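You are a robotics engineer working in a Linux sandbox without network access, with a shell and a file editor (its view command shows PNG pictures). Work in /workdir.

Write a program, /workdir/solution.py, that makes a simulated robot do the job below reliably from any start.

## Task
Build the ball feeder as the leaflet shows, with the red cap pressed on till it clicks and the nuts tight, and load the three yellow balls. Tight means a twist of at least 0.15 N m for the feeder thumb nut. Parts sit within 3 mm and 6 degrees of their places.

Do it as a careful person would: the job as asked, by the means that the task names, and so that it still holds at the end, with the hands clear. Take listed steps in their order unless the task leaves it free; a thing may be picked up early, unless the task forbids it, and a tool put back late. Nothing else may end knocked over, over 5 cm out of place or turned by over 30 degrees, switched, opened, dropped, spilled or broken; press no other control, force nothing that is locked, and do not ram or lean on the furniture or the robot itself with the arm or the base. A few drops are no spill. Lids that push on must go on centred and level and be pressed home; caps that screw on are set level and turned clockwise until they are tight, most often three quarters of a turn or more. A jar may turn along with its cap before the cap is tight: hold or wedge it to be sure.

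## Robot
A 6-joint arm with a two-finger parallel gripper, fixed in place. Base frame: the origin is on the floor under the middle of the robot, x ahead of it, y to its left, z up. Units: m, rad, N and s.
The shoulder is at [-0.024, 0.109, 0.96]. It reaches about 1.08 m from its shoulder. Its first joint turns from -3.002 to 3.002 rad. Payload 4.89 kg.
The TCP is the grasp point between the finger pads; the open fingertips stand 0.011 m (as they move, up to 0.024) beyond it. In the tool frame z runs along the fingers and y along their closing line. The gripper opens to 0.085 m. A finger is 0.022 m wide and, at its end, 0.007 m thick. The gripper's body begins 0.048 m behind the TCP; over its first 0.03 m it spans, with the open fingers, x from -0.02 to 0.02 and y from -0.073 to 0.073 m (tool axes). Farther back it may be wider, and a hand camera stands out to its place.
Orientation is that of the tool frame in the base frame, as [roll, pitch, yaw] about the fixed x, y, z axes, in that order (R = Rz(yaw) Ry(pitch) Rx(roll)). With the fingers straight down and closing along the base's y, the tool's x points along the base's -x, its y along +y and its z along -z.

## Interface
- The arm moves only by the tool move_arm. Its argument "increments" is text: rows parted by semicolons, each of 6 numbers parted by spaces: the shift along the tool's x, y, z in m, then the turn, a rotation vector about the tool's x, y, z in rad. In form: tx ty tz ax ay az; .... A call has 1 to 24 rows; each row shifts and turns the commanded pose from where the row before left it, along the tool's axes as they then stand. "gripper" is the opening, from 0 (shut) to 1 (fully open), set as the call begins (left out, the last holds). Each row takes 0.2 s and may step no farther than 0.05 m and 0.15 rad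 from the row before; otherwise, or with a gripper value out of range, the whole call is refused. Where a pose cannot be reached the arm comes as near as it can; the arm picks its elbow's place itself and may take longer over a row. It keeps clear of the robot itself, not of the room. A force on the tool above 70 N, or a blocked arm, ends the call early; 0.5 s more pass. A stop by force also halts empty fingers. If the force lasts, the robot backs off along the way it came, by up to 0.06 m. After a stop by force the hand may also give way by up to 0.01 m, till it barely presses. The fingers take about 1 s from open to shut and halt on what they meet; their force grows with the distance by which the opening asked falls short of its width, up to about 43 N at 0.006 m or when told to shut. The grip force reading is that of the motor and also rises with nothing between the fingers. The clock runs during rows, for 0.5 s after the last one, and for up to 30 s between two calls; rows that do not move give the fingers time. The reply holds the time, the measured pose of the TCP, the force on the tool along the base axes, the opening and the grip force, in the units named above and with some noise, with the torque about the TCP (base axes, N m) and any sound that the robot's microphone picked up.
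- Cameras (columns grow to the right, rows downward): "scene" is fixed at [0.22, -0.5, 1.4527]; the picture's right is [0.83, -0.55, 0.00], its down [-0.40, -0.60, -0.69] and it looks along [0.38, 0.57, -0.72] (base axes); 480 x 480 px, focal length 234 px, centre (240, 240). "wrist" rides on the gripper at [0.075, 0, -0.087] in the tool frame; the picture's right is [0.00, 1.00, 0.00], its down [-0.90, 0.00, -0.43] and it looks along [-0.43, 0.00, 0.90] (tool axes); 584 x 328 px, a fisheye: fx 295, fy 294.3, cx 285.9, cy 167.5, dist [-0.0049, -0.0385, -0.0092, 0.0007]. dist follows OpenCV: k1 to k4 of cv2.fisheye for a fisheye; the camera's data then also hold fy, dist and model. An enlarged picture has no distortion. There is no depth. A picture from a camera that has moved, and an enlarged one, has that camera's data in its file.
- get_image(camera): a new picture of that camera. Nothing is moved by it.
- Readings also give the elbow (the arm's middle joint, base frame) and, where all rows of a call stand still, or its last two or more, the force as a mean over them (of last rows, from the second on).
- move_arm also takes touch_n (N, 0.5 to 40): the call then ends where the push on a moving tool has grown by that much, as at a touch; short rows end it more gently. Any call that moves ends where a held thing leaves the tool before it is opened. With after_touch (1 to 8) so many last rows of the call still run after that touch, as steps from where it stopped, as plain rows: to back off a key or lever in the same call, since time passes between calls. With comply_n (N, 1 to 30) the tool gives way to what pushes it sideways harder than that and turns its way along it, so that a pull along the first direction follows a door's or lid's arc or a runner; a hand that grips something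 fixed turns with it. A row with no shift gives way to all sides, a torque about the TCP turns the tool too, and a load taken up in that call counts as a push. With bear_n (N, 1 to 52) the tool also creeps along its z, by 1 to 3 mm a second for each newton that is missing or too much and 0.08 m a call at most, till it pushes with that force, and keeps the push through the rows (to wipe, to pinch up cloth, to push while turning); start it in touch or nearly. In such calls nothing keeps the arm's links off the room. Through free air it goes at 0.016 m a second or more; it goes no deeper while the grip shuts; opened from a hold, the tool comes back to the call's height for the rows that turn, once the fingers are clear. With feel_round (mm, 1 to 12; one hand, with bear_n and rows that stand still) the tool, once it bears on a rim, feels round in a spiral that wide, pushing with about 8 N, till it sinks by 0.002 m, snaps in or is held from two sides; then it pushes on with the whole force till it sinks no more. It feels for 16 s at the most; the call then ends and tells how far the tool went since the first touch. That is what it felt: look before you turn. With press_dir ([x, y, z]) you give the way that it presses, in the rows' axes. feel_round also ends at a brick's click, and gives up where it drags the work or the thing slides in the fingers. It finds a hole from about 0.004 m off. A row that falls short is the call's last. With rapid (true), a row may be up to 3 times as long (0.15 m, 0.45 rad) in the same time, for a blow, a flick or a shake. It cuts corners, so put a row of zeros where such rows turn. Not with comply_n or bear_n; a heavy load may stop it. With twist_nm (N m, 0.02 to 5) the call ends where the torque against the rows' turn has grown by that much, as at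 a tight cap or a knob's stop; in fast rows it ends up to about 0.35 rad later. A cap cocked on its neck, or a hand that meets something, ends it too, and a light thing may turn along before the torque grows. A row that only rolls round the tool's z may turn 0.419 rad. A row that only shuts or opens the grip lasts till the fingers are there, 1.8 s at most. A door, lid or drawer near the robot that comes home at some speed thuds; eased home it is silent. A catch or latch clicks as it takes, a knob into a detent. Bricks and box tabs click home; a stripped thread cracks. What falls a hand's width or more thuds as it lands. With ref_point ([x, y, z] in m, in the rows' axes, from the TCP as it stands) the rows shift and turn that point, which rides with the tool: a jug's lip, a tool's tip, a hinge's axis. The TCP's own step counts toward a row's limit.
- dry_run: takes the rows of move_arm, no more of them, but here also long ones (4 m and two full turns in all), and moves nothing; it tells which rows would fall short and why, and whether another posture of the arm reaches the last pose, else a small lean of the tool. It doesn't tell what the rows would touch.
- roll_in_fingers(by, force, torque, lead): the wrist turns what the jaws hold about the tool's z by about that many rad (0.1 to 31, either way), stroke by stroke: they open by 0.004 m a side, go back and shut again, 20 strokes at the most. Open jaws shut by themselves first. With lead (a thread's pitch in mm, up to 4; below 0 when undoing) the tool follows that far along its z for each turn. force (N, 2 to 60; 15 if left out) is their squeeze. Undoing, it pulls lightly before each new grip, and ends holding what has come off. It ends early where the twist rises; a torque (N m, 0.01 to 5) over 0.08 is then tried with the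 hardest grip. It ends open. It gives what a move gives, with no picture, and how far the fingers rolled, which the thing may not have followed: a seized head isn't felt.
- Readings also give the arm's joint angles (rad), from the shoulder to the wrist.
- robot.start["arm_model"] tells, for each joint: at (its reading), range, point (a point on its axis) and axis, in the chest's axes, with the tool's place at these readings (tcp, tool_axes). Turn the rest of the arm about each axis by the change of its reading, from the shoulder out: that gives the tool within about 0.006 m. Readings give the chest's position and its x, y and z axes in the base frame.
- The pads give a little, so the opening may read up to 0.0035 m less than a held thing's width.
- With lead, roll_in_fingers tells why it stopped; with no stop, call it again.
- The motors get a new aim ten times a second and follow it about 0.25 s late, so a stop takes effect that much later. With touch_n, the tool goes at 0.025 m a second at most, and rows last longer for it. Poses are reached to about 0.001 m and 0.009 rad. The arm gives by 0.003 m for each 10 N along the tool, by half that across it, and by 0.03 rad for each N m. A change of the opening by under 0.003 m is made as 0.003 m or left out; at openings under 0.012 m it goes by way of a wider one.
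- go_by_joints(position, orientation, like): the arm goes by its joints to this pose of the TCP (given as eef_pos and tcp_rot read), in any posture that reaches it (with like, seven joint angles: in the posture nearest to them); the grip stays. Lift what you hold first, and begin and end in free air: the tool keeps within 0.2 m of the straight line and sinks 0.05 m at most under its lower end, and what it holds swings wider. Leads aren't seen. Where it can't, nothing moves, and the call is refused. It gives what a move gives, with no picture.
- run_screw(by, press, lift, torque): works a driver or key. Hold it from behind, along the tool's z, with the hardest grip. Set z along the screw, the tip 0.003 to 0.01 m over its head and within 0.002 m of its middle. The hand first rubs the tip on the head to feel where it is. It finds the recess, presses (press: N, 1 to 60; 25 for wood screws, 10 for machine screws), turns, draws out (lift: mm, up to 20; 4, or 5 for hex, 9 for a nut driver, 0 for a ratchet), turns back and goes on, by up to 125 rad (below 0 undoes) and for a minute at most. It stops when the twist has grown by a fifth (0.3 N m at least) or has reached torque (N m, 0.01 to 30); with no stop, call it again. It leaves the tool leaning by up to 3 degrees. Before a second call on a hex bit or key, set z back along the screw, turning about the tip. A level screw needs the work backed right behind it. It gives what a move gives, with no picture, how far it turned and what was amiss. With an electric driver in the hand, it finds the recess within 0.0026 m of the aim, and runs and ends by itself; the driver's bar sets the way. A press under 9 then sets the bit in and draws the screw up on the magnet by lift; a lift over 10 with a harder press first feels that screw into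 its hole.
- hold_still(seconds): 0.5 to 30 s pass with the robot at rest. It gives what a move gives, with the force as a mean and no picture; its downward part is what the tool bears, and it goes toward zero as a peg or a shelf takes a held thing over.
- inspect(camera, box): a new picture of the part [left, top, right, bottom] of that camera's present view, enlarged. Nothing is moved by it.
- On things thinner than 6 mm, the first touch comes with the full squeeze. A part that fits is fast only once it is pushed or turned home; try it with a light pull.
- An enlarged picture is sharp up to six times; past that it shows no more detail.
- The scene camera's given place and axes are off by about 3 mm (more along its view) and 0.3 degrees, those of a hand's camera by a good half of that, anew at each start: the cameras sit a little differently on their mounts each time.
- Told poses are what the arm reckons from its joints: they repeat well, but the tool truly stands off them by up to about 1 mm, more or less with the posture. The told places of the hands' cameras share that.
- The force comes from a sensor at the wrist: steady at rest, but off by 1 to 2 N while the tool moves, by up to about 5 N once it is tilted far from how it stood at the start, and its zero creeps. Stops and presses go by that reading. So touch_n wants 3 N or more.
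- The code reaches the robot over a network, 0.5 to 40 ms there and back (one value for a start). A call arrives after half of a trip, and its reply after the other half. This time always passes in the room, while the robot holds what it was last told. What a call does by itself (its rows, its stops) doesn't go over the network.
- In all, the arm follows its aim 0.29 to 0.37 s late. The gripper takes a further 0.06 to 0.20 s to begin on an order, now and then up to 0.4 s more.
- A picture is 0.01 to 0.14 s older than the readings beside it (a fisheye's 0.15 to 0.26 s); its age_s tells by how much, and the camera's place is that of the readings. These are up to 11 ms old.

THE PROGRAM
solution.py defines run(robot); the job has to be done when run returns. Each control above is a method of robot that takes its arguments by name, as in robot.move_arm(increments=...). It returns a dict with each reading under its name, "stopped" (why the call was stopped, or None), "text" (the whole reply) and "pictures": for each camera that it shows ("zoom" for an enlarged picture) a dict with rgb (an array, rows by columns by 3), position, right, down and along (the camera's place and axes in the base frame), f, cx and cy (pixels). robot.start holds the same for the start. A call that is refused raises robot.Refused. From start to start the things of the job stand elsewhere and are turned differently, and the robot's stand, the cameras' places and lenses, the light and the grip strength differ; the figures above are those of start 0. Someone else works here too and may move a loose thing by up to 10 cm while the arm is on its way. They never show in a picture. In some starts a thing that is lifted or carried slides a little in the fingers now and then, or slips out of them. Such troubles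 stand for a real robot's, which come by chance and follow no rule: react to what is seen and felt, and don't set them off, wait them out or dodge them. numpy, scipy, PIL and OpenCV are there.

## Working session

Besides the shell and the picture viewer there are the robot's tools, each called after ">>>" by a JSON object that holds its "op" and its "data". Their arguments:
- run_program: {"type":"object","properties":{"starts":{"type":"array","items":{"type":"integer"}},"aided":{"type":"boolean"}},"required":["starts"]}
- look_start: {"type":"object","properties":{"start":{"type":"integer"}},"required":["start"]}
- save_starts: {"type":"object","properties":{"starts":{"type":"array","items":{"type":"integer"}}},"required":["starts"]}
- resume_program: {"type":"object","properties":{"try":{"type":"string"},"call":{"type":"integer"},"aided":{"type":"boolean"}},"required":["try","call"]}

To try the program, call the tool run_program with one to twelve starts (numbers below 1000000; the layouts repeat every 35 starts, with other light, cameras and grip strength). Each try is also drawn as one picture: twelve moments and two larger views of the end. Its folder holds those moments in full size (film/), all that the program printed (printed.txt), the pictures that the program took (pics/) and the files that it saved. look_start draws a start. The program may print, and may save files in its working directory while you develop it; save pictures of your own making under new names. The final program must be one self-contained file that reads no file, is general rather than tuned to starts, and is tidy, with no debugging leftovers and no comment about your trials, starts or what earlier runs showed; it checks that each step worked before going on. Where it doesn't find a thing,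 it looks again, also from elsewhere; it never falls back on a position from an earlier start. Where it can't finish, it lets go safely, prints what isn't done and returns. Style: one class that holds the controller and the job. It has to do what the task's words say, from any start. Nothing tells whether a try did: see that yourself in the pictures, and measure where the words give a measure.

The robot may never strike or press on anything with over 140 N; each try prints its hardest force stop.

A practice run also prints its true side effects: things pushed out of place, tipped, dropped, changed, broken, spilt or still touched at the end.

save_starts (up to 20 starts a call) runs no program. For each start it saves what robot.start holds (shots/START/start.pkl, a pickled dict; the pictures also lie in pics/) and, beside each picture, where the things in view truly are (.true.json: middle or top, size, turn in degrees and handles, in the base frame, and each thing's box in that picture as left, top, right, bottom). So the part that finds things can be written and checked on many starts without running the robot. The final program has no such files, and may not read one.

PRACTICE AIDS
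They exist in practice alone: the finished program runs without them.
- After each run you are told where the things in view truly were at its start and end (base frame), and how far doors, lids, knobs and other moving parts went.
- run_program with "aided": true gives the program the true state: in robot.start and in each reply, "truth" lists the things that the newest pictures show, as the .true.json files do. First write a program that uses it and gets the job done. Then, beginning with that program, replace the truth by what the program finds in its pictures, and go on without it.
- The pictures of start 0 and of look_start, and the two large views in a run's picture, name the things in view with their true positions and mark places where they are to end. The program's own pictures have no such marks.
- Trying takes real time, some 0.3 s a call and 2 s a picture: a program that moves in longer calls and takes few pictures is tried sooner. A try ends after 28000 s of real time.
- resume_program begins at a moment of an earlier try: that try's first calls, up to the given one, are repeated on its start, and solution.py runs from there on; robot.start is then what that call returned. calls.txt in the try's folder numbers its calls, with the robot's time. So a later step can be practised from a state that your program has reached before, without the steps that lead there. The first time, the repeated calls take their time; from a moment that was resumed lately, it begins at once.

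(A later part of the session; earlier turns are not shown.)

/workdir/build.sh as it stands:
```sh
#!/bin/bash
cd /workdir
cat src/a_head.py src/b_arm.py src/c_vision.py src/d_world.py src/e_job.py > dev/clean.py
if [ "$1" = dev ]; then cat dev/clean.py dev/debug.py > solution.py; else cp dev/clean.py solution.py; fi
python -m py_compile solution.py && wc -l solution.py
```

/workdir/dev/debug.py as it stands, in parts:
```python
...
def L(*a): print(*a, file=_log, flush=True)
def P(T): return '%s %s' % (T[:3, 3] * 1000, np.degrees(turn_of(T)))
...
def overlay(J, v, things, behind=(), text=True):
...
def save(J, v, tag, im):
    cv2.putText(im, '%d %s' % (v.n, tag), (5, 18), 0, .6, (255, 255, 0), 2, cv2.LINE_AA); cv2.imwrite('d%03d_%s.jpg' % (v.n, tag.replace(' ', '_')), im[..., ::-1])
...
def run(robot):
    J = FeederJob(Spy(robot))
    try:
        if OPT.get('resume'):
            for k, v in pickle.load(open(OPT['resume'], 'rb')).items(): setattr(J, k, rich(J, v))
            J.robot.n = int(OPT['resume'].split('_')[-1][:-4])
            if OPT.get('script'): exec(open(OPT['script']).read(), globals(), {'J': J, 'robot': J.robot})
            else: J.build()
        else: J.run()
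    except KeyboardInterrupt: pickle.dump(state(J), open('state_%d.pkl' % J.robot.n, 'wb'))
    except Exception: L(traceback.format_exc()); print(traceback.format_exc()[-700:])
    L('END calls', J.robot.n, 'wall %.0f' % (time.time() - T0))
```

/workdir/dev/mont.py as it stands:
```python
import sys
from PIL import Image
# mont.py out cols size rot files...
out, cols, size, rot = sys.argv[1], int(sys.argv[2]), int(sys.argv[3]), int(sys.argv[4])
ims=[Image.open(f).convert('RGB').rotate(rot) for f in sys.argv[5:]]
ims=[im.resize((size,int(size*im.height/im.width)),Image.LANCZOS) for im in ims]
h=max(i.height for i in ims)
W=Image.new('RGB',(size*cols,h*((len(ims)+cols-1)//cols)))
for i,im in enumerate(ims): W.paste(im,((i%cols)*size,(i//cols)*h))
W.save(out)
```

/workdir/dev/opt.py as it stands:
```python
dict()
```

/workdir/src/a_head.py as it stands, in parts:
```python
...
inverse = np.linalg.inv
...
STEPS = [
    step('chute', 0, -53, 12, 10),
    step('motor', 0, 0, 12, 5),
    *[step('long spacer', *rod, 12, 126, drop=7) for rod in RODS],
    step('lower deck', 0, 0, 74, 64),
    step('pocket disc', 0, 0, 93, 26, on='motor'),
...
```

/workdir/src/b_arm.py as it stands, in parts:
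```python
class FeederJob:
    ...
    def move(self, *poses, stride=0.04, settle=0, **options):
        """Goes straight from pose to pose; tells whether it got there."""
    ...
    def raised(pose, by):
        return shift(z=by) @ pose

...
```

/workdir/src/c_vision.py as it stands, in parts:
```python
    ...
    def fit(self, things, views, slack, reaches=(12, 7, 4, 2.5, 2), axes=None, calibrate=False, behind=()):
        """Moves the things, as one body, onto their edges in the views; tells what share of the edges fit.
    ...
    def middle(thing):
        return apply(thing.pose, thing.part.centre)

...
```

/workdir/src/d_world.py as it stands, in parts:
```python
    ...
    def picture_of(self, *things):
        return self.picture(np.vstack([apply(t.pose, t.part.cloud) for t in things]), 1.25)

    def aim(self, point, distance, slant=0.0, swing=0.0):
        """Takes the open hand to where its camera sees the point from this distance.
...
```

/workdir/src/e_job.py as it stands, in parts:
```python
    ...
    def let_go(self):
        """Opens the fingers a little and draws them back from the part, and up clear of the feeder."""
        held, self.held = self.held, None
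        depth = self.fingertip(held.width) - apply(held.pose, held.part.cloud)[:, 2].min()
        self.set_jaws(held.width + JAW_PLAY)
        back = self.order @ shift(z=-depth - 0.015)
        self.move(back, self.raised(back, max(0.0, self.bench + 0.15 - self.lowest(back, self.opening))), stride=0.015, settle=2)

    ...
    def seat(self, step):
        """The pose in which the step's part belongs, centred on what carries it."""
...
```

View /tmp/a.png

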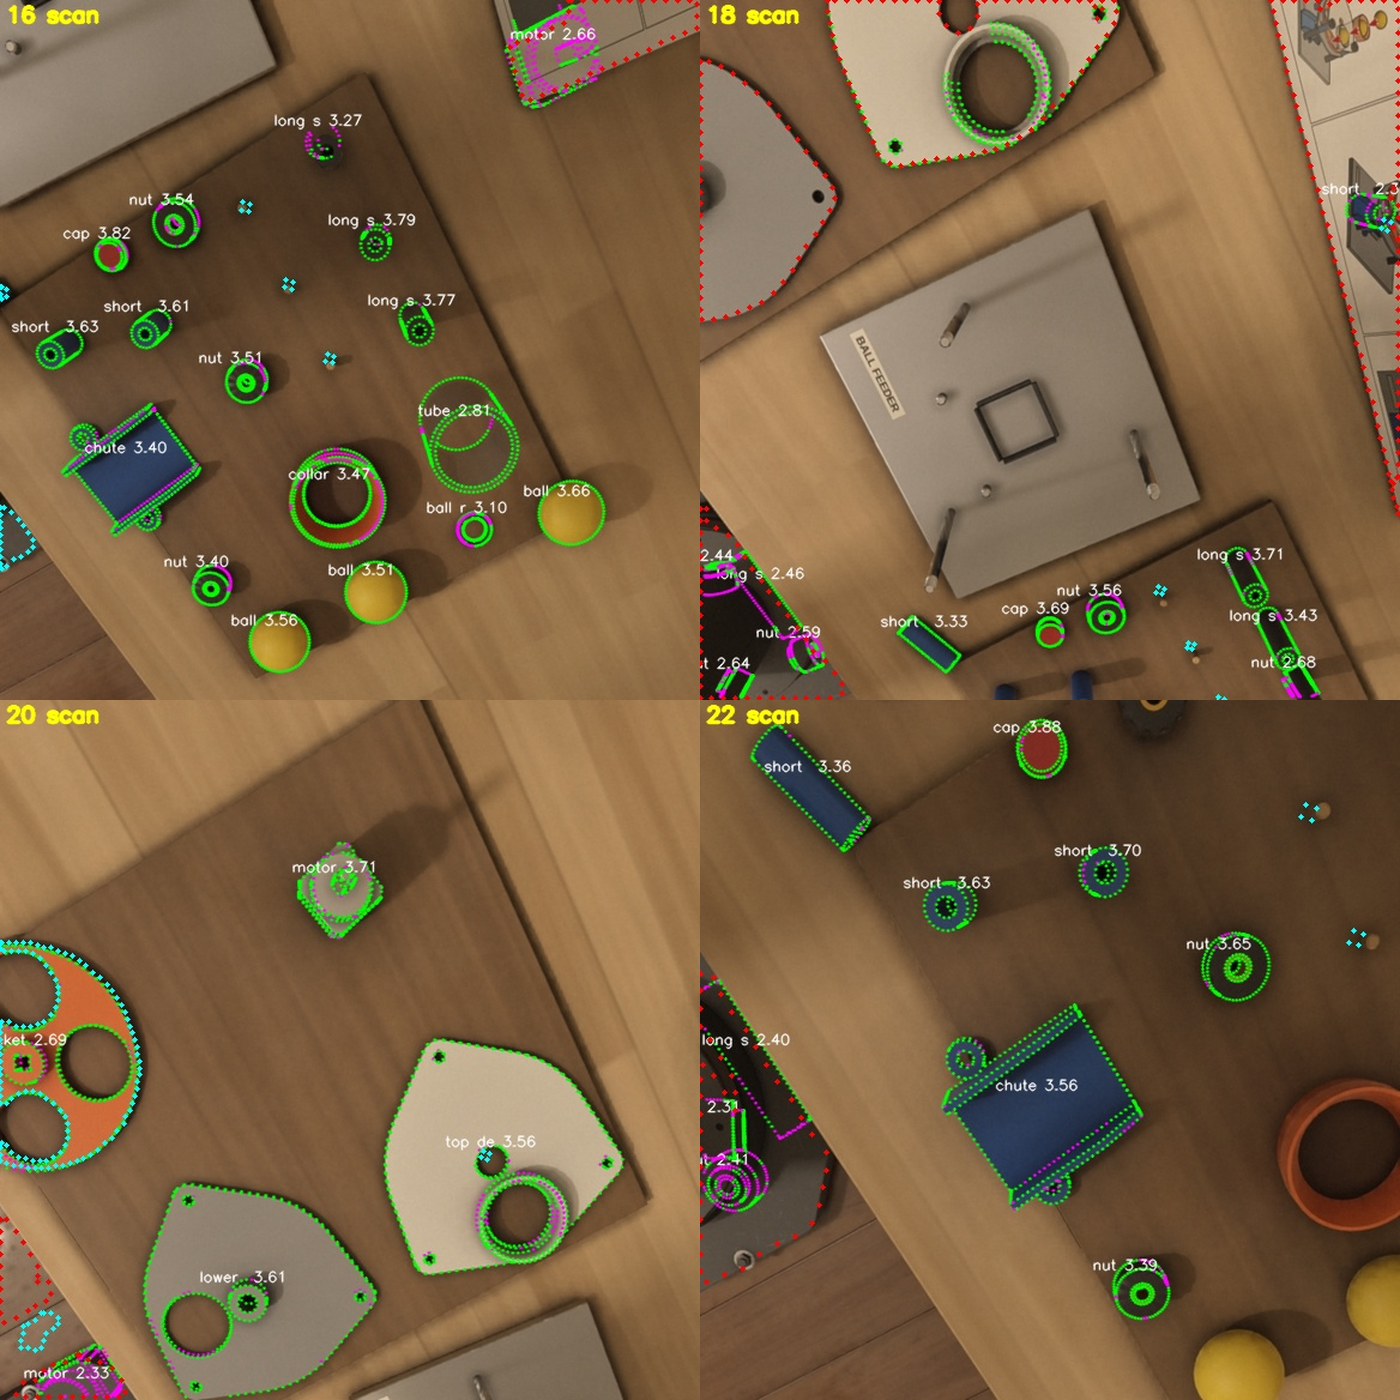

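```bash
cd /workdir && tail -32 runs/014_start7/log.txt | cut -c1-240; cat > dev/s1.py <<'E'
step=STEPS[7]
goal=J.raised(J.order,-(step.lead_in+0.004))
L('goal',P(goal))
for k in range(16):
    ok=J.move(J.raised(J.order,-0.001),settle=2)
    L('left %.1f'%((J.tool[2,3]-goal[2,3])*1000), J.reply['text'])
    if abs(J.reply['force'][2])>38: break
J.let_go()
thing=Record(part=J.parts['cap'],pose=J.seat(step))
v=J.picture_of(thing); L(J.fit([thing],[v],[0.002,0.002,0.002,0.005,0.005,0.04],behind=J.built), P(inverse(J.built[0].pose)@thing.pose)); save(J,v,'cap',overlay(J,v,[thing]))
J.built.append(thing)
raise KeyboardInterrupt
E
echo "dict(resume='/workdir/runs/014_start7/state_206.pkl', script='/workdir/dev/s1.py')" > dev/opt.py; sed -i "s/exec(open(OPT\['script'\]).read(), globals(), {'J': J, 'robot': J.robot})/exec(open(OPT['script']).read(), {**globals(), 'J': J, 'robot': J.robot})/" dev/debug.py; ./build.sh dev; tail -3 runs/014_start7/calls.txt | cut -c1-200
```

```text
   #181 t317 move  n=1 p=[719.9 251.  898. ] F=[0.0, 0.0, -0.7] M=[-0.01, 0.0, 0.01] w=23.3 g=44  
   #182 t318 move  n=1 p=[719.1 250.3 897.6] F=[0.2, 0.2, -0.4] M=[-0.05, 0.04, 0.0] w=23.3 g=43  
  align 3 calls, miss [0.24 0.01 0.25] [-4.87 -0.97 -4.14]
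   #183 t320 move {'touch_n': 6} n=7 p=[718.9 250.5 890.2] F=[-0.2, -0.4, -0.3] M=[0.05, -0.05, 0.0] w=23.3 g=43  
   #184 t322 move {'touch_n': 10} n=7 p=[719.3 250.5 867.7] F=[-0.4, -0.4, 2.7] M=[0.03, 0.0, -0.03] w=23.3 g=42  
   #185 t323 move {'gripper': 0.4} n=2 p=[719.2 250.2 866.7] F=[-0.1, -0.2, 0.2] M=[0.03, -0.03, -0.01] w=34.4 g=0  
   #186 t325 move  n=6 p=[719.1 250.5 913.3] F=[0.1, 0.0, -0.2] M=[-0.02, 0.02, -0.02] w=34.4 g=0  
  fit fit_part pocket disc view 187 share 0.90 moved [-0.16 -0.19 -0.27] [-0.03 -0.02  0.08] 
STEP 7 cap after call 187 wall 558
   #188 t329 move {'gripper': 1.0} n=13 p=[ 587.   -76.4 1063.1] F=[-0.7, 0.5, -0.5] M=[-0.06, -0.1, -0.02] w=85.1 g=0  
  scan 189 0.7s ball 3.79, cap 3.73, ball 3.64, nut 3.53, collar 3.33
   #190 t332 move {'gripper': 1.0} n=8 p=[590.   13.5 911.3] F=[0.5, -0.6, 0.4] M=[0.09, 0.04, -0.01] w=85.1 g=0  
  tri cap True view 191 mid [597.98 -70.82 755.29] foot 9.4 tilt 0.0 share 0.81 ex 0.66
  plan cap 1.7s cost 0.91 lean 8 take [  3.74   7.07 -27.84] put [  1.98   7.73 -14.96]
   #192 t335 move  n=1 p=[590.   13.6 923.8] F=[1.0, -1.5, 0.1] M=[0.19, 0.12, -0.04] w=85.1 g=0  
   #193 t339 move {'gripper': 0.31764705882352945} n=15 p=[603.2 -73.  802.1] F=[-0.2, 0.0, 0.7] M=[0.01, -0.05, -0.02] w=26.6 g=0  
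  fit take cap view 194 share 0.55 moved [-0.26  0.47 -0.02] [-0.   -0.01  0.05] 
  align 0 calls, miss [-0.57  0.1  -0.81] [-2.12 -7.43  3.44]
   #195 t341 move {'touch_n': 4} n=9 p=[599.9 -71.5 777.2] F=[-0.1, -0.1, 0.5] M=[0.01, 0.0, 0.01] w=26.6 g=0  
   #196 t343 move {'gripper': 0.0} n=2 p=[599.8 -71.5 777.2] F=[-0.1, 0.2, 0.5] M=[-0.03, 0.01, 0.01] w=16.3 g=42  
   #197 t345 move  n=5 p=[599.9 -71.8 802. ] F=[0.0, 0.1, -0.6] M=[0.0, 0.02, 0.0] w=16.3 g=43  
   #198 t346 move  n=5 p=[600.2 -71.9 918.8] F=[-0.6, -0.1, -0.9] M=[0.02, -0.05, -0.02] w=16.3 g=43  
   #199 t350 move  n=12 p=[722.7 248.9 919.9] F=[-0.3, -0.3, -0.6] M=[0.03, -0.05, -0.02] w=16.3 g=43  
  inhand cap view 200 share 0.79 ex 0.57 moved [-1.41  0.7   2.47] [-0.11 -0.83 -0.19]
  fit check_base base view 201 share 0.84 moved [-0.25  0.34  0.05] [0.   0.   0.07] 
   #202 t352 move {'touch_n': 5} n=7 p=[721.6 249.1 894.7] F=[-0.4, 0.3, 0.3] M=[-0.06, -0.05, 0.01] w=16.3 g=43  
   #203 t353 move  n=1 p=[721.  249.9 893.5] F=[-0.7, 0.1, 0.4] M=[-0.03, -0.1, -0.02] w=16.3 g=43  
   #204 t354 move  n=1 p=[720.2 249.1 893.6] F=[-0.4, 0.0, -0.1] M=[-0.01, -0.06, 0.0] w=16.3 g=43  
   #205 t355 move  n=1 p=[720.2 249.1 893.7] F=[-0.2, 0.1, -0.2] M=[-0.02, -0.02, 0.0] w=16.3 g=43  
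   #206 t356 move  n=1 p=[720.2 249.1 893.7] F=[-0.3, -0.1, 0.0] M=[0.01, -0.04, -0.01] w=16.3 g=43  
  align 4 calls, miss [ 0.21  0.75 -0.17] [-2.96 -4.07  3.65]
END calls 206 wall 618
1257 solution.py
204 353.9 s move_arm
205 354.9 s move_arm
206 355.8 s move_arm
```

>>> {"op": "resume_program", "data": {"try": "014_start7", "call": 206}}

```text
start 7: the program crashed; ended at 356 s after 0 calls; force stops 0; side effects: feeder cap is still touched; picture: runs/015_start7/film.png
truly, at the start (base frame, m): feeder base middle [0.718, 0.25, 0.809], turned -90.0 degrees; gear motor middle [0.804, 0.645, 0.801], turned -37.0 degrees; ball chute middle [0.631, 0.032, 0.764], turned 98.0 degrees; lower deck middle [0.618, 0.46, 0.757], turned -90.0 degrees; pocket disc middle [0.578, 0.654, 0.757], turned -166.0 degrees; top deck middle [0.798, 0.46, 0.756], turned -90.0 degrees; short spacer middle [0.714, 0.148, 0.756], turned 167.0 degrees; feeder ball middle [0.624, -0.133, 0.768], turned -93.0 degrees; long spacer middle [0.81, 0.048, 0.779], turned -93.0 degrees; feeder ball middle [0.698, -0.136, 0.768], turned -93.0 degrees; long spacer middle [0.807, -0.002, 0.779], turned -93.0 degrees; feeder ball middle [0.772, -0.14, 0.768], turned -93.0 degrees; feeder tube middle [0.801, -0.069, 0.788], turned -93.0 degrees; loading collar middle [0.711, -0.069, 0.761], turned -93.0 degrees; feeder thumb nut middle [0.702, 0.074, 0.756], turned -170.0 degrees; feeder thumb nut middle [0.826, -0.142, 0.756], turned -14.0 degrees
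truly, at the end (base frame, m): feeder base middle [0.718, 0.25, 0.809], turned -90.0 degrees; gear motor middle [0.718, 0.25, 0.805], turned 180.0 degrees; ball chute middle [0.665, 0.25, 0.768], turned -90.0 degrees; lower deck middle [0.718, 0.258, 0.823], turned -90.0 degrees; pocket disc middle [0.718, 0.25, 0.842], turned 180.0 degrees; top deck middle [0.798, 0.46, 0.756], turned -90.0 degrees; short spacer middle [0.714, 0.148, 0.756], turned 167.0 degrees; feeder ball middle [0.624, -0.133, 0.768], turned -93.0 degrees; short spacer middle [0.754, 0.051, 0.769], turned -93.0 degrees; feeder ball middle [0.698, -0.136, 0.768], turned -93.0 degrees; short spacer middle [0.714, 0.008, 0.769], turned 4.0 degrees; feeder ball middle [0.772, -0.14, 0.768], turned -93.0 degrees; feeder tube middle [0.801, -0.069, 0.788], turned -93.0 degrees; loading collar middle [0.711, -0.069, 0.761], turned -93.0 degrees; feeder thumb nut middle [0.702, 0.074, 0.756], turned -170.0 degrees; feeder thumb nut middle [0.826, -0.142, 0.756], turned -14.0 degrees
Traceback (most recent call last):
  File "solution.py", line 1247, in run
    J = FeederJob(Spy(robot))
  File "solution.py", line 187, in __init__
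    self.lens = robot.start['pictures']['wrist']
                ~~~~~~~~~~~~~~~~~~~~~~~^^^^^^^^^
KeyError: 'wrist'
```

>>> {"op": "resume_program", "data": {"try": "014_start7", "call": 206}}

```text
start 7: the program did not end by itself; ended at 382 s after 19 calls; force stops 0; side effects: none; picture: runs/016_start7/film.png
truly, at the start (base frame, m): feeder base middle [0.718, 0.25, 0.809], turned -90.0 degrees; gear motor middle [0.804, 0.645, 0.801], turned -37.0 degrees; ball chute middle [0.631, 0.032, 0.764], turned 98.0 degrees; lower deck middle [0.618, 0.46, 0.757], turned -90.0 degrees; pocket disc middle [0.578, 0.654, 0.757], turned -166.0 degrees; top deck middle [0.798, 0.46, 0.756], turned -90.0 degrees; short spacer middle [0.714, 0.148, 0.756], turned 167.0 degrees; feeder ball middle [0.624, -0.133, 0.768], turned -93.0 degrees; long spacer middle [0.81, 0.048, 0.779], turned -93.0 degrees; feeder ball middle [0.698, -0.136, 0.768], turned -93.0 degrees; long spacer middle [0.807, -0.002, 0.779], turned -93.0 degrees; feeder ball middle [0.772, -0.14, 0.768], turned -93.0 degrees; feeder tube middle [0.801, -0.069, 0.788], turned -93.0 degrees; loading collar middle [0.711, -0.069, 0.761], turned -93.0 degrees; feeder thumb nut middle [0.702, 0.074, 0.756], turned -170.0 degrees; feeder thumb nut middle [0.826, -0.142, 0.756], turned -14.0 degrees
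truly, at the end (base frame, m): feeder base middle [0.718, 0.25, 0.809], turned -90.0 degrees; gear motor middle [0.718, 0.25, 0.805], turned 180.0 degrees; ball chute middle [0.665, 0.25, 0.768], turned -90.0 degrees; lower deck middle [0.718, 0.258, 0.823], turned -90.0 degrees; pocket disc middle [0.718, 0.25, 0.842], turned 180.0 degrees; top deck middle [0.798, 0.46, 0.756], turned -90.0 degrees; short spacer middle [0.714, 0.148, 0.756], turned 167.0 degrees; feeder ball middle [0.624, -0.133, 0.768], turned -93.0 degrees; short spacer middle [0.754, 0.051, 0.769], turned -93.0 degrees; feeder ball middle [0.698, -0.136, 0.768], turned -93.0 degrees; short spacer middle [0.714, 0.008, 0.769], turned 4.0 degrees; feeder ball middle [0.772, -0.14, 0.768], turned -93.0 degrees; feeder tube middle [0.801, -0.069, 0.788], turned -93.0 degrees; loading collar middle [0.711, -0.069, 0.761], turned -93.0 degrees; feeder thumb nut middle [0.702, 0.074, 0.756], turned -170.0 degrees; feeder thumb nut middle [0.826, -0.142, 0.756], turned -14.0 degrees
```

```bash
cd /workdir && cat runs/016_start7/log.txt | cut -c1-330; ls runs/016_start7; python dev/mont.py /tmp/a.png 3 500 0 runs/014_start7/d194*.jpg runs/014_start7/d200*.jpg runs/016_start7/d2*.jpg
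```

```text
goal [720.29 249.95 881.54] [ -22.72 -169.28   -1.38]
   #207 t358 move  n=3 p=[720.8 249.5 892.9] F=[-0.2, 0.0, 0.1] M=[0.0, -0.05, -0.02] w=16.3 g=43  
left 11.4 t: 358.1
eef_pos: [0.7208, 0.2495, 0.8929]
tcp_rot: [-3.138, -0.166, 2.871]
force: [-0.2, 0.0, 0.1]
mean force: [-0.36, -0.06, 0.07]
ft_torque: [0.0, -0.05, -0.02]
opening: 0.0163
gripper_force: 42.7
joint angles: [0.148, 0.672, 0.0, 1.279, 1.798, 1.506, 0.414]
elbow: [0.3201, 0.0459, 1.293]
joints allow a turn about the tool's z of: [2.618, -3.316]
chest position: [-0.0, 0.0001, 0.9599]
chest axes: [[1.0, 0.0, 0.0], [0.0, 1.0, 0.0], [0.0, 0.0, 1.0]]
   #208 t359 move  n=3 p=[720.5 249.5 892.2] F=[-0.5, -0.3, 0.2] M=[0.04, -0.07, 0.0] w=16.3 g=43  
left 10.7 t: 359.4
eef_pos: [0.7205, 0.2495, 0.8922]
tcp_rot: [-3.138, -0.166, 2.871]
force: [-0.5, -0.3, 0.2]
mean force: [-0.39, -0.42, 0.22]
ft_torque: [0.04, -0.07, 0.0]
opening: 0.0163
gripper_force: 42.6
joint angles: [0.148, 0.672, 0.0, 1.281, 1.799, 1.506, 0.414]
elbow: [0.321, 0.0459, 1.293]
joints allow a turn about the tool's z of: [2.618, -3.316]
chest position: [-0.0, 0.0001, 0.9599]
chest axes: [[1.0, 0.0, 0.0], [0.0, 1.0, 0.0], [0.0, 0.0, 1.0]]
   #209 t361 move  n=3 p=[720.6 249.3 891.2] F=[-0.4, 0.2, 0.3] M=[-0.04, -0.07, 0.0] w=16.3 g=42  
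left 9.7 t: 360.7
eef_pos: [0.7206, 0.2493, 0.8912]
tcp_rot: [-3.138, -0.166, 2.871]
force: [-0.4, 0.2, 0.3]
mean force: [-0.2, 0.08, 0.33]
ft_torque: [-0.04, -0.07, 0.0]
opening: 0.0163
gripper_force: 42.4
joint angles: [0.148, 0.674, 0.0, 1.283, 1.801, 1.506, 0.414]
elbow: [0.321, 0.046, 1.292]
joints allow a turn about the tool's z of: [2.618, -3.316]
chest position: [-0.0, 0.0001, 0.9599]
chest axes: [[1.0, 0.0, 0.0], [0.0, 1.0, 0.0], [0.0, 0.0, 1.0]]
   #210 t362 move  n=3 p=[720.6 249.2 890. ] F=[-0.3, -0.1, 0.3] M=[0.0, -0.06, 0.0] w=16.3 g=43  
left 8.5 t: 362.0
eef_pos: [0.7206, 0.2492, 0.89]
tcp_rot: [-3.138, -0.166, 2.871]
force: [-0.3, -0.1, 0.3]
mean force: [-0.35, -0.21, 0.22]
ft_torque: [0.0, -0.06, 0.0]
opening: 0.0163
gripper_force: 43.0
joint angles: [0.148, 0.674, 0.0, 1.283, 1.805, 1.506, 0.414]
elbow: [0.321, 0.046, 1.292]
joints allow a turn about the tool's z of: [2.618, -3.316]
chest position: [-0.0, 0.0001, 0.9599]
chest axes: [[1.0, 0.0, 0.0], [0.0, 1.0, 0.0], [0.0, 0.0, 1.0]]
   #211 t363 move  n=3 p=[720.7 249.3 889.1] F=[-0.3, -0.4, 0.1] M=[0.04, -0.05, -0.01] w=16.3 g=43  
left 7.6 t: 363.3
eef_pos: [0.7207, 0.2493, 0.8891]
tcp_rot: [-3.138, -0.166, 2.871]
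force: [-0.3, -0.4, 0.1]
mean force: [-0.36, -0.34, 0.07]
ft_torque: [0.04, -0.05, -0.01]
opening: 0.0163
gripper_force: 42.9
joint angles: [0.148, 0.675, 0.0, 1.285, 1.806, 1.506, 0.414]
elbow: [0.3219, 0.0459, 1.292]
joints allow a turn about the tool's z of: [2.618, -3.316]
chest position: [-0.0, 0.0001, 0.9599]
chest axes: [[1.0, 0.0, 0.0], [0.0, 1.0, 0.0], [0.0, 0.0, 1.0]]
   #212 t365 move  n=3 p=[720.5 249.4 888. ] F=[-0.6, 0.2, 0.2] M=[-0.04, -0.09, 0.0] w=16.3 g=43  
left 6.5 t: 364.6
eef_pos: [0.7205, 0.2494, 0.888]
tcp_rot: [-3.138, -0.166, 2.871]
force: [-0.6, 0.2, 0.2]
mean force: [-0.47, 0.0, 0.17]
ft_torque: [-0.04, -0.09, 0.0]
opening: 0.0163
gripper_force: 42.6
joint angles: [0.148, 0.675, 0.0, 1.286, 1.808, 1.506, 0.414]
elbow: [0.3219, 0.0459, 1.292]
joints allow a turn about the tool's z of: [2.618, -3.316]
chest position: [-0.0, 0.0001, 0.9599]
chest axes: [[1.0, 0.0, 0.0], [0.0, 1.0, 0.0], [0.0, 0.0, 1.0]]
   #213 t366 move  n=3 p=[720.6 249.3 886.3] F=[-0.5, 0.1, 0.5] M=[-0.03, -0.08, 0.01] w=16.3 g=43  
left 4.8 t: 365.9
eef_pos: [0.7206, 0.2493, 0.8863]
tcp_rot: [-3.138, -0.166, 2.871]
force: [-0.5, 0.1, 0.5]
mean force: [-0.47, 0.06, 0.26]
ft_torque: [-0.03, -0.08, 0.01]
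opening: 0.0163
gripper_force: 43.0
joint angles: [0.148, 0.677, 0.0, 1.288, 1.812, 1.506, 0.414]
elbow: [0.3231, 0.046, 1.2911]
joints allow a turn about the tool's z of: [2.618, -3.316]
chest position: [-0.0, 0.0001, 0.9599]
chest axes: [[1.0, 0.0, 0.0], [0.0, 1.0, 0.0], [0.0, 0.0, 1.0]]
   #214 t367 move  n=3 p=[720.8 249.5 885.5] F=[-0.4, 0.1, -0.1] M=[-0.02, -0.06, 0.01] w=16.3 g=43  
left 4.0 t: 367.2
eef_pos: [0.7208, 0.2495, 0.8855]
tcp_rot: [-3.138, -0.166, 2.871]
force: [-0.4, 0.1, -0.1]
mean force: [-0.32, -0.02, -0.04]
ft_torque: [-0.02, -0.06, 0.01]
opening: 0.0163
gripper_force: 42.6
joint angles: [0.148, 0.679, 0.0, 1.288, 1.813, 1.506, 0.414]
elbow: [0.3231, 0.046, 1.2911]
joints allow a turn about the tool's z of: [2.618, -3.316]
chest position: [-0.0, 0.0001, 0.9599]
chest axes: [[1.0, 0.0, 0.0], [0.0, 1.0, 0.0], [0.0, 0.0, 1.0]]
   #215 t369 move  n=3 p=[720.8 249.3 884.5] F=[-0.4, 0.3, 0.4] M=[-0.04, -0.09, 0.01] w=16.3 g=42  
left 3.0 t: 368.6
eef_pos: [0.7208, 0.2493, 0.8845]
tcp_rot: [-3.138, -0.166, 2.871]
force: [-0.4, 0.3, 0.4]
mean force: [-0.41, 0.34, 0.14]
ft_torque: [-0.04, -0.09, 0.01]
opening: 0.0163
gripper_force: 42.3
joint angles: [0.148, 0.679, 0.0, 1.29, 1.815, 1.506, 0.414]
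elbow: [0.3231, 0.046, 1.2911]
joints allow a turn about the tool's z of: [2.618, -3.316]
chest position: [-0.0, 0.0001, 0.9599]
chest axes: [[1.0, 0.0, 0.0], [0.0, 1.0, 0.0], [0.0, 0.0, 1.0]]
   #216 t370 move  n=3 p=[720.7 249.4 883.6] F=[-0.1, 0.0, 0.2] M=[0.0, -0.01, 0.02] w=16.3 g=42  
left 2.1 t: 369.9
eef_pos: [0.7207, 0.2494, 0.8836]
tcp_rot: [-3.138, -0.166, 2.871]
force: [-0.1, 0.0, 0.2]
mean force: [-0.13, 0.1, 0.14]
ft_torque: [0.0, -0.01, 0.02]
opening: 0.0163
gripper_force: 42.2
joint angles: [0.148, 0.681, 0.0, 1.29, 1.817, 1.506, 0.414]
elbow: [0.323, 0.0458, 1.29]
joints allow a turn about the tool's z of: [2.618, -3.316]
chest position: [-0.0, 0.0001, 0.9599]
chest axes: [[1.0, 0.0, 0.0], [0.0, 1.0, 0.0], [0.0, 0.0, 1.0]]
   #217 t371 move  n=3 p=[720.6 249.5 882.4] F=[-0.1, 0.3, 0.0] M=[-0.03, -0.01, 0.02] w=16.3 g=43  
left 0.9 t: 371.2
eef_pos: [0.7206, 0.2495, 0.8824]
tcp_rot: [-3.138, -0.166, 2.871]
force: [-0.1, 0.3, 0.0]
mean force: [-0.25, 0.2, 0.11]
ft_torque: [-0.03, -0.01, 0.02]
opening: 0.0163
gripper_force: 43.2
joint angles: [0.148, 0.681, 0.0, 1.292, 1.819, 1.506, 0.414]
elbow: [0.3239, 0.0461, 1.29]
joints allow a turn about the tool's z of: [2.618, -3.316]
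chest position: [-0.0, 0.0001, 0.9599]
chest axes: [[1.0, 0.0, 0.0], [0.0, 1.0, 0.0], [0.0, 0.0, 1.0]]
   #218 t372 move  n=3 p=[720.7 249.4 881.9] F=[-0.2, -0.1, 1.3] M=[0.01, -0.05, 0.01] w=16.3 g=43  
left 0.4 t: 372.5
eef_pos: [0.7207, 0.2494, 0.8819]
tcp_rot: [-3.138, -0.166, 2.871]
force: [-0.2, -0.1, 1.3]
mean force: [-0.26, 0.03, 0.97]
ft_torque: [0.01, -0.05, 0.01]
opening: 0.0163
gripper_force: 43.0
joint angles: [0.148, 0.682, 0.0, 1.293, 1.82, 1.506, 0.414]
elbow: [0.3239, 0.0461, 1.29]
joints allow a turn about the tool's z of: [2.618, -3.316]
chest position: [-0.0, 0.0001, 0.9599]
chest axes: [[1.0, 0.0, 0.0], [0.0, 1.0, 0.0], [0.0, 0.0, 1.0]]
   #219 t374 move  n=3 p=[720.7 249.1 882.1] F=[-0.5, 0.0, 2.4] M=[0.02, -0.04, 0.01] w=16.3 g=43  
left 0.6 t: 373.9
eef_pos: [0.7207, 0.2491, 0.8821]
tcp_rot: [-3.138, -0.166, 2.871]
force: [-0.5, 0.0, 2.4]
mean force: [-0.41, 0.01, 2.58]
ft_torque: [0.02, -0.04, 0.01]
opening: 0.0163
gripper_force: 42.9
joint angles: [0.148, 0.682, 0.0, 1.292, 1.82, 1.506, 0.414]
elbow: [0.3239, 0.0461, 1.29]
joints allow a turn about the tool's z of: [2.618, -3.316]
chest position: [-0.0001, 0.0001, 0.9599]
chest axes: [[1.0, 0.0, 0.0001], [0.0, 1.0, 0.0], [-0.0001, 0.0, 1.0]]
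   #220 t375 move  n=3 p=[720.8 249.1 882. ] F=[-0.7, 0.1, 4.8] M=[-0.01, -0.04, 0.01] w=16.3 g=43  
left 0.5 t: 375.2
eef_pos: [0.7208, 0.2491, 0.882]
tcp_rot: [-3.138, -0.166, 2.871]
force: [-0.7, 0.1, 4.8]
mean force: [-0.74, -0.03, 4.67]
ft_torque: [-0.01, -0.04, 0.01]
opening: 0.0163
gripper_force: 42.6
joint angles: [0.148, 0.682, 0.0, 1.292, 1.822, 1.506, 0.414]
elbow: [0.3239, 0.0461, 1.29]
joints allow a turn about the tool's z of: [2.618, -3.316]
chest position: [-0.0001, 0.0001, 0.9599]
chest axes: [[1.0, 0.0, 0.0001], [0.0, 1.0, 0.0], [-0.0001, 0.0, 1.0]]
   #221 t376 move  n=3 p=[720.9 249.1 881.9] F=[-1.3, 0.0, 7.1] M=[0.02, -0.01, 0.01] w=16.3 g=42  
left 0.4 t: 376.5
eef_pos: [0.7209, 0.2491, 0.8819]
tcp_rot: [-3.138, -0.166, 2.871]
force: [-1.3, 0.0, 7.1]
mean force: [-1.26, -0.06, 6.85]
ft_torque: [0.02, -0.01, 0.01]
opening: 0.0163
gripper_force: 42.5
joint angles: [0.147, 0.682, 0.0, 1.292, 1.822, 1.506, 0.414]
elbow: [0.3239, 0.0461, 1.29]
joints allow a turn about the tool's z of: [2.618, -3.316]
chest position: [-0.0002, 0.0001, 0.9599]
chest axes: [[1.0, 0.0, 0.0002], [0.0, 1.0, 0.0001], [-0.0002, -0.0001, 1.0]]
   #222 t378 move  n=3 p=[721.  249.2 881.8] F=[-1.5, -0.2, 8.8] M=[0.02, 0.04, 0.01] w=16.3 g=43  
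left 0.3 t: 377.8
eef_pos: [0.721, 0.2492, 0.8818]
tcp_rot: [-3.138, -0.166, 2.871]
force: [-1.5, -0.2, 8.8]
mean force: [-1.69, -0.14, 8.88]
ft_torque: [0.02, 0.04, 0.01]
opening: 0.0163
gripper_force: 43.1
joint angles: [0.147, 0.684, 0.0, 1.292, 1.822, 1.506, 0.414]
elbow: [0.3251, 0.0459, 1.289]
joints allow a turn about the tool's z of: [2.618, -3.316]
chest position: [-0.0002, -0.0, 0.9599]
chest axes: [[1.0, 0.0, 0.0002], [0.0, 1.0, 0.0001], [-0.0002, -0.0001, 1.0]]
   #223 t380 move {'gripper': 0.31764705882352945} n=2 p=[720.9 249.1 882.2] F=[0.2, -0.1, 0.2] M=[0.02, 0.01, 0.0] w=27.4 g=0  
   #224 t382 move  n=6 p=[724.4 248.6 915.6] F=[-0.4, -0.2, -0.6] M=[0.01, -0.04, -0.02] w=27.4 g=0  
0.7346474528312683 [  0.77   0.69 111.61] [ 0.16 -0.11  0.03]
END calls 225 wall 89
calls.txt
d225_cap.jpg
film
film.png
log.txt
pics
printed.txt
solution.py
state_225.pkl
v225.pkl
```

View /tmp/a.png

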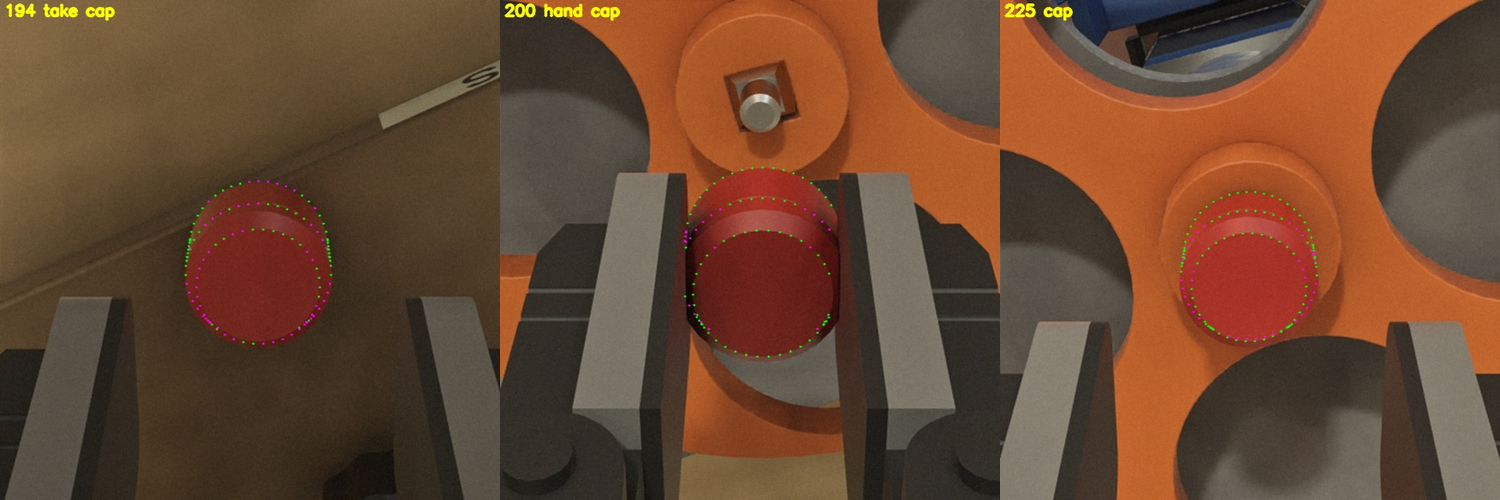

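```bash
cd /workdir && cat > dev/s1.py <<'E'
step=STEPS[7]
goal=J.raised(J.order,-(step.lead_in+0.004))
J.move(goal,stride=0.002,settle=2)
for k in range(14):
    ok=J.move(J.raised(J.order,-0.002),settle=2)
    L('left %.1f'%((J.tool[2,3]-goal[2,3])*1000), [k for k in J.reply if k not in ('t','eef_pos','tcp_rot','force','mean force','ft_torque','opening','gripper_force','joint angles','elbow','chest position','chest axes')], J.clicked)
    if abs(J.reply['force'][2])>42: break
J.move(goal,stride=0.002,settle=2)
J.let_go()
thing=Record(part=J.parts['cap'],pose=J.seat(step))
v=J.picture_of(thing); L(J.fit([thing],[v],[0.002,0.002,0.002,0.005,0.005,0.04],behind=J.built), P(inverse(J.built[0].pose)@thing.pose)); save(J,v,'cap',overlay(J,v,[thing]))
J.built.append(thing)
J.aim(J.middle(thing),0.2,slant=0.9); v=J.picture_of(thing); save(J,v,'cap',overlay(J,v,[thing]))
raise KeyboardInterrupt
E
```

```text
(no output)
```

>>> {"op": "resume_program", "data": {"try": "014_start7", "call": 206}}

```text
start 7: the program did not end by itself; ended at 386 s after 20 calls; force stops 0; side effects: none; picture: runs/017_start7/film.png
truly, at the start (base frame, m): feeder base middle [0.718, 0.25, 0.809], turned -90.0 degrees; gear motor middle [0.804, 0.645, 0.801], turned -37.0 degrees; ball chute middle [0.631, 0.032, 0.764], turned 98.0 degrees; lower deck middle [0.618, 0.46, 0.757], turned -90.0 degrees; pocket disc middle [0.578, 0.654, 0.757], turned -166.0 degrees; top deck middle [0.798, 0.46, 0.756], turned -90.0 degrees; short spacer middle [0.714, 0.148, 0.756], turned 167.0 degrees; feeder ball middle [0.624, -0.133, 0.768], turned -93.0 degrees; long spacer middle [0.81, 0.048, 0.779], turned -93.0 degrees; feeder ball middle [0.698, -0.136, 0.768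], turned -93.0 degrees; long spacer middle [0.807, -0.002, 0.779], turned -93.0 degrees; feeder ball middle [0.772, -0.14, 0.768], turned -93.0 degrees; feeder tube middle [0.801, -0.069, 0.788], turned -93.0 degrees; loading collar middle [0.711, -0.069, 0.761], turned -93.0 degrees; feeder thumb nut middle [0.702, 0.074, 0.756], turned -170.0 degrees; feeder thumb nut middle [0.826, -0.142, 0.756], turned -14.0 degrees
truly, at the end (base frame, m): feeder base middle [0.718, 0.25, 0.809], turned -90.0 degrees; ball chute middle [0.665, 0.25, 0.768], turned -90.0 degrees; lower deck middle [0.718, 0.258, 0.823], turned -90.0 degrees; pocket disc middle [0.718, 0.25, 0.842], turned 180.0 degrees; top deck middle [0.798, 0.46, 0.756], turned -90.0 degrees; long spacer middle [0.654, 0.213, 0.783], turned -95.0 degrees; short spacer middle [0.714, 0.148, 0.756], turned 167.0 degrees; feeder ball middle [0.624, -0.133, 0.768], turned -93.0 degrees; long spacer middle [0.719, 0.324, 0.783], turned -83.0 degrees; short spacer middle [0.754, 0.051, 0.769], turned -93.0 degrees; feeder ball middle [0.698, -0.136, 0.768], turned -93.0 degrees; long spacer middle [0.782, 0.213, 0.783], turned -13.0 degrees; short spacer middle [0.714, 0.008, 0.769], turned 4.0 degrees; feeder ball middle [0.772, -0.14, 0.768], turned -93.0 degrees; feeder tube middle [0.801, -0.069, 0.788], turned -93.0 degrees; loading collar middle [0.711, -0.069, 0.761], turned -93.0 degrees
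```

```bash
cd /workdir && cat runs/017_start7/log.txt | cut -c1-530; python dev/mont.py /tmp/a.png 2 584 0 runs/017_start7/d2*.jpg
```

```text
   #207 t359 move  n=9 p=[720.5 249.2 881.8] F=[-0.6, -0.5, 1.0] M=[0.05, -0.08, 0.0] w=16.3 g=43  
   #208 t361 move  n=3 p=[720.7 249.2 881.6] F=[-0.8, -0.5, 4.5] M=[0.05, -0.07, 0.0] w=16.3 g=43  
left 0.1 ['stopped', 'text', "joints allow a turn about the tool's z of", 'pictures'] False
   #209 t362 move  n=3 p=[721.  249.3 881.4] F=[-1.5, -0.5, 8.6] M=[0.05, -0.04, 0.0] w=16.3 g=43  
left -0.1 ['stopped', 'text', "joints allow a turn about the tool's z of", 'pictures'] False
   #210 t363 move  n=3 p=[720.9 249.4 880.8] F=[-2.7, -0.6, 11.3] M=[-0.01, -0.09, 0.0] w=16.3 g=43  
left -0.7 ['stopped', 'text', "joints allow a turn about the tool's z of", 'heard', 'pictures'] False
   #211 t364 move  n=3 p=[721.2 249.4 880.8] F=[-3.2, -0.3, 15.6] M=[-0.04, -0.03, 0.0] w=16.3 g=43  
left -0.7 ['stopped', 'text', "joints allow a turn about the tool's z of", 'pictures'] False
   #212 t366 move  n=3 p=[720.6 249.4 880.7] F=[-3.4, -0.5, 19.0] M=[-0.05, -0.07, 0.01] w=16.3 g=42  
left -0.8 ['stopped', 'text', "joints allow a turn about the tool's z of", 'pictures'] False
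   #213 t367 move  n=3 p=[721.2 249.4 880.8] F=[-4.7, -0.6, 23.6] M=[-0.02, 0.03, 0.0] w=16.3 g=43  
left -0.7 ['stopped', 'text', "joints allow a turn about the tool's z of", 'pictures'] False
   #214 t368 move  n=3 p=[720.8 249.5 880.4] F=[-4.4, -0.9, 26.1] M=[0.06, 0.04, -0.03] w=16.3 g=43  
left -1.1 ['stopped', 'text', "joints allow a turn about the tool's z of", 'pictures'] False
   #215 t370 move  n=3 p=[721.2 249.4 878.3] F=[-2.8, -1.0, 26.1] M=[0.02, 0.11, -0.01] w=16.3 g=43  
left -3.2 ['stopped', 'text', "joints allow a turn about the tool's z of", 'pictures'] False
   #216 t371 move  n=3 p=[721.3 249.4 876.3] F=[-2.2, -0.9, 27.6] M=[0.01, 0.19, 0.0] w=16.3 g=43  
left -5.2 ['stopped', 'text', "joints allow a turn about the tool's z of", 'pictures'] False
   #217 t372 move  n=3 p=[721.4 249.4 876.3] F=[-3.0, -0.7, 29.8] M=[0.02, 0.18, 0.0] w=16.3 g=43  
left -5.2 ['stopped', 'text', "joints allow a turn about the tool's z of", 'pictures'] False
   #218 t374 move  n=3 p=[721.4 249.5 876.2] F=[-4.3, -1.0, 34.0] M=[0.03, 0.17, 0.01] w=16.3 g=43  
left -5.3 ['stopped', 'text', "joints allow a turn about the tool's z of", 'pictures'] False
   #219 t375 move  n=3 p=[721.5 249.5 876. ] F=[-5.5, -1.9, 38.6] M=[-0.04, 0.2, 0.03] w=16.3 g=43  
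left -5.5 ['stopped', 'text', "joints allow a turn about the tool's z of", 'pictures'] False
   #220 t376 move  n=3 p=[721.5 249.5 875.9] F=[-5.9, -1.1, 42.4] M=[0.02, 0.21, 0.02] w=16.3 g=43  
left -5.6 ['stopped', 'text', "joints allow a turn about the tool's z of", 'pictures'] False
   #221 t380 move  n=16 p=[720.5 249.9 879.8] F=[0.7, 0.0, -4.2] M=[-0.05, -0.19, 0.01] w=16.3 g=43  
   #222 t382 move {'gripper': 0.31764705882352945} n=2 p=[719.9 249.6 880.7] F=[-0.1, 0.8, -0.2] M=[-0.14, -0.02, 0.0] w=27.4 g=0  
   #223 t383 move  n=5 p=[723.4 248.6 915.1] F=[-0.2, -0.1, -0.3] M=[0.02, -0.04, -0.01] w=27.4 g=0  
0.7404453754425049 [  0.13   0.58 110.34] [ 0.13 -0.   -0.02]
   #225 t386 move {'gripper': 1.0} n=10 p=[726.1 160.1 922.2] F=[-1.0, 2.8, -2.5] M=[0.01, -0.13, -0.19] w=85.1 g=0  
END calls 226 wall 128
```

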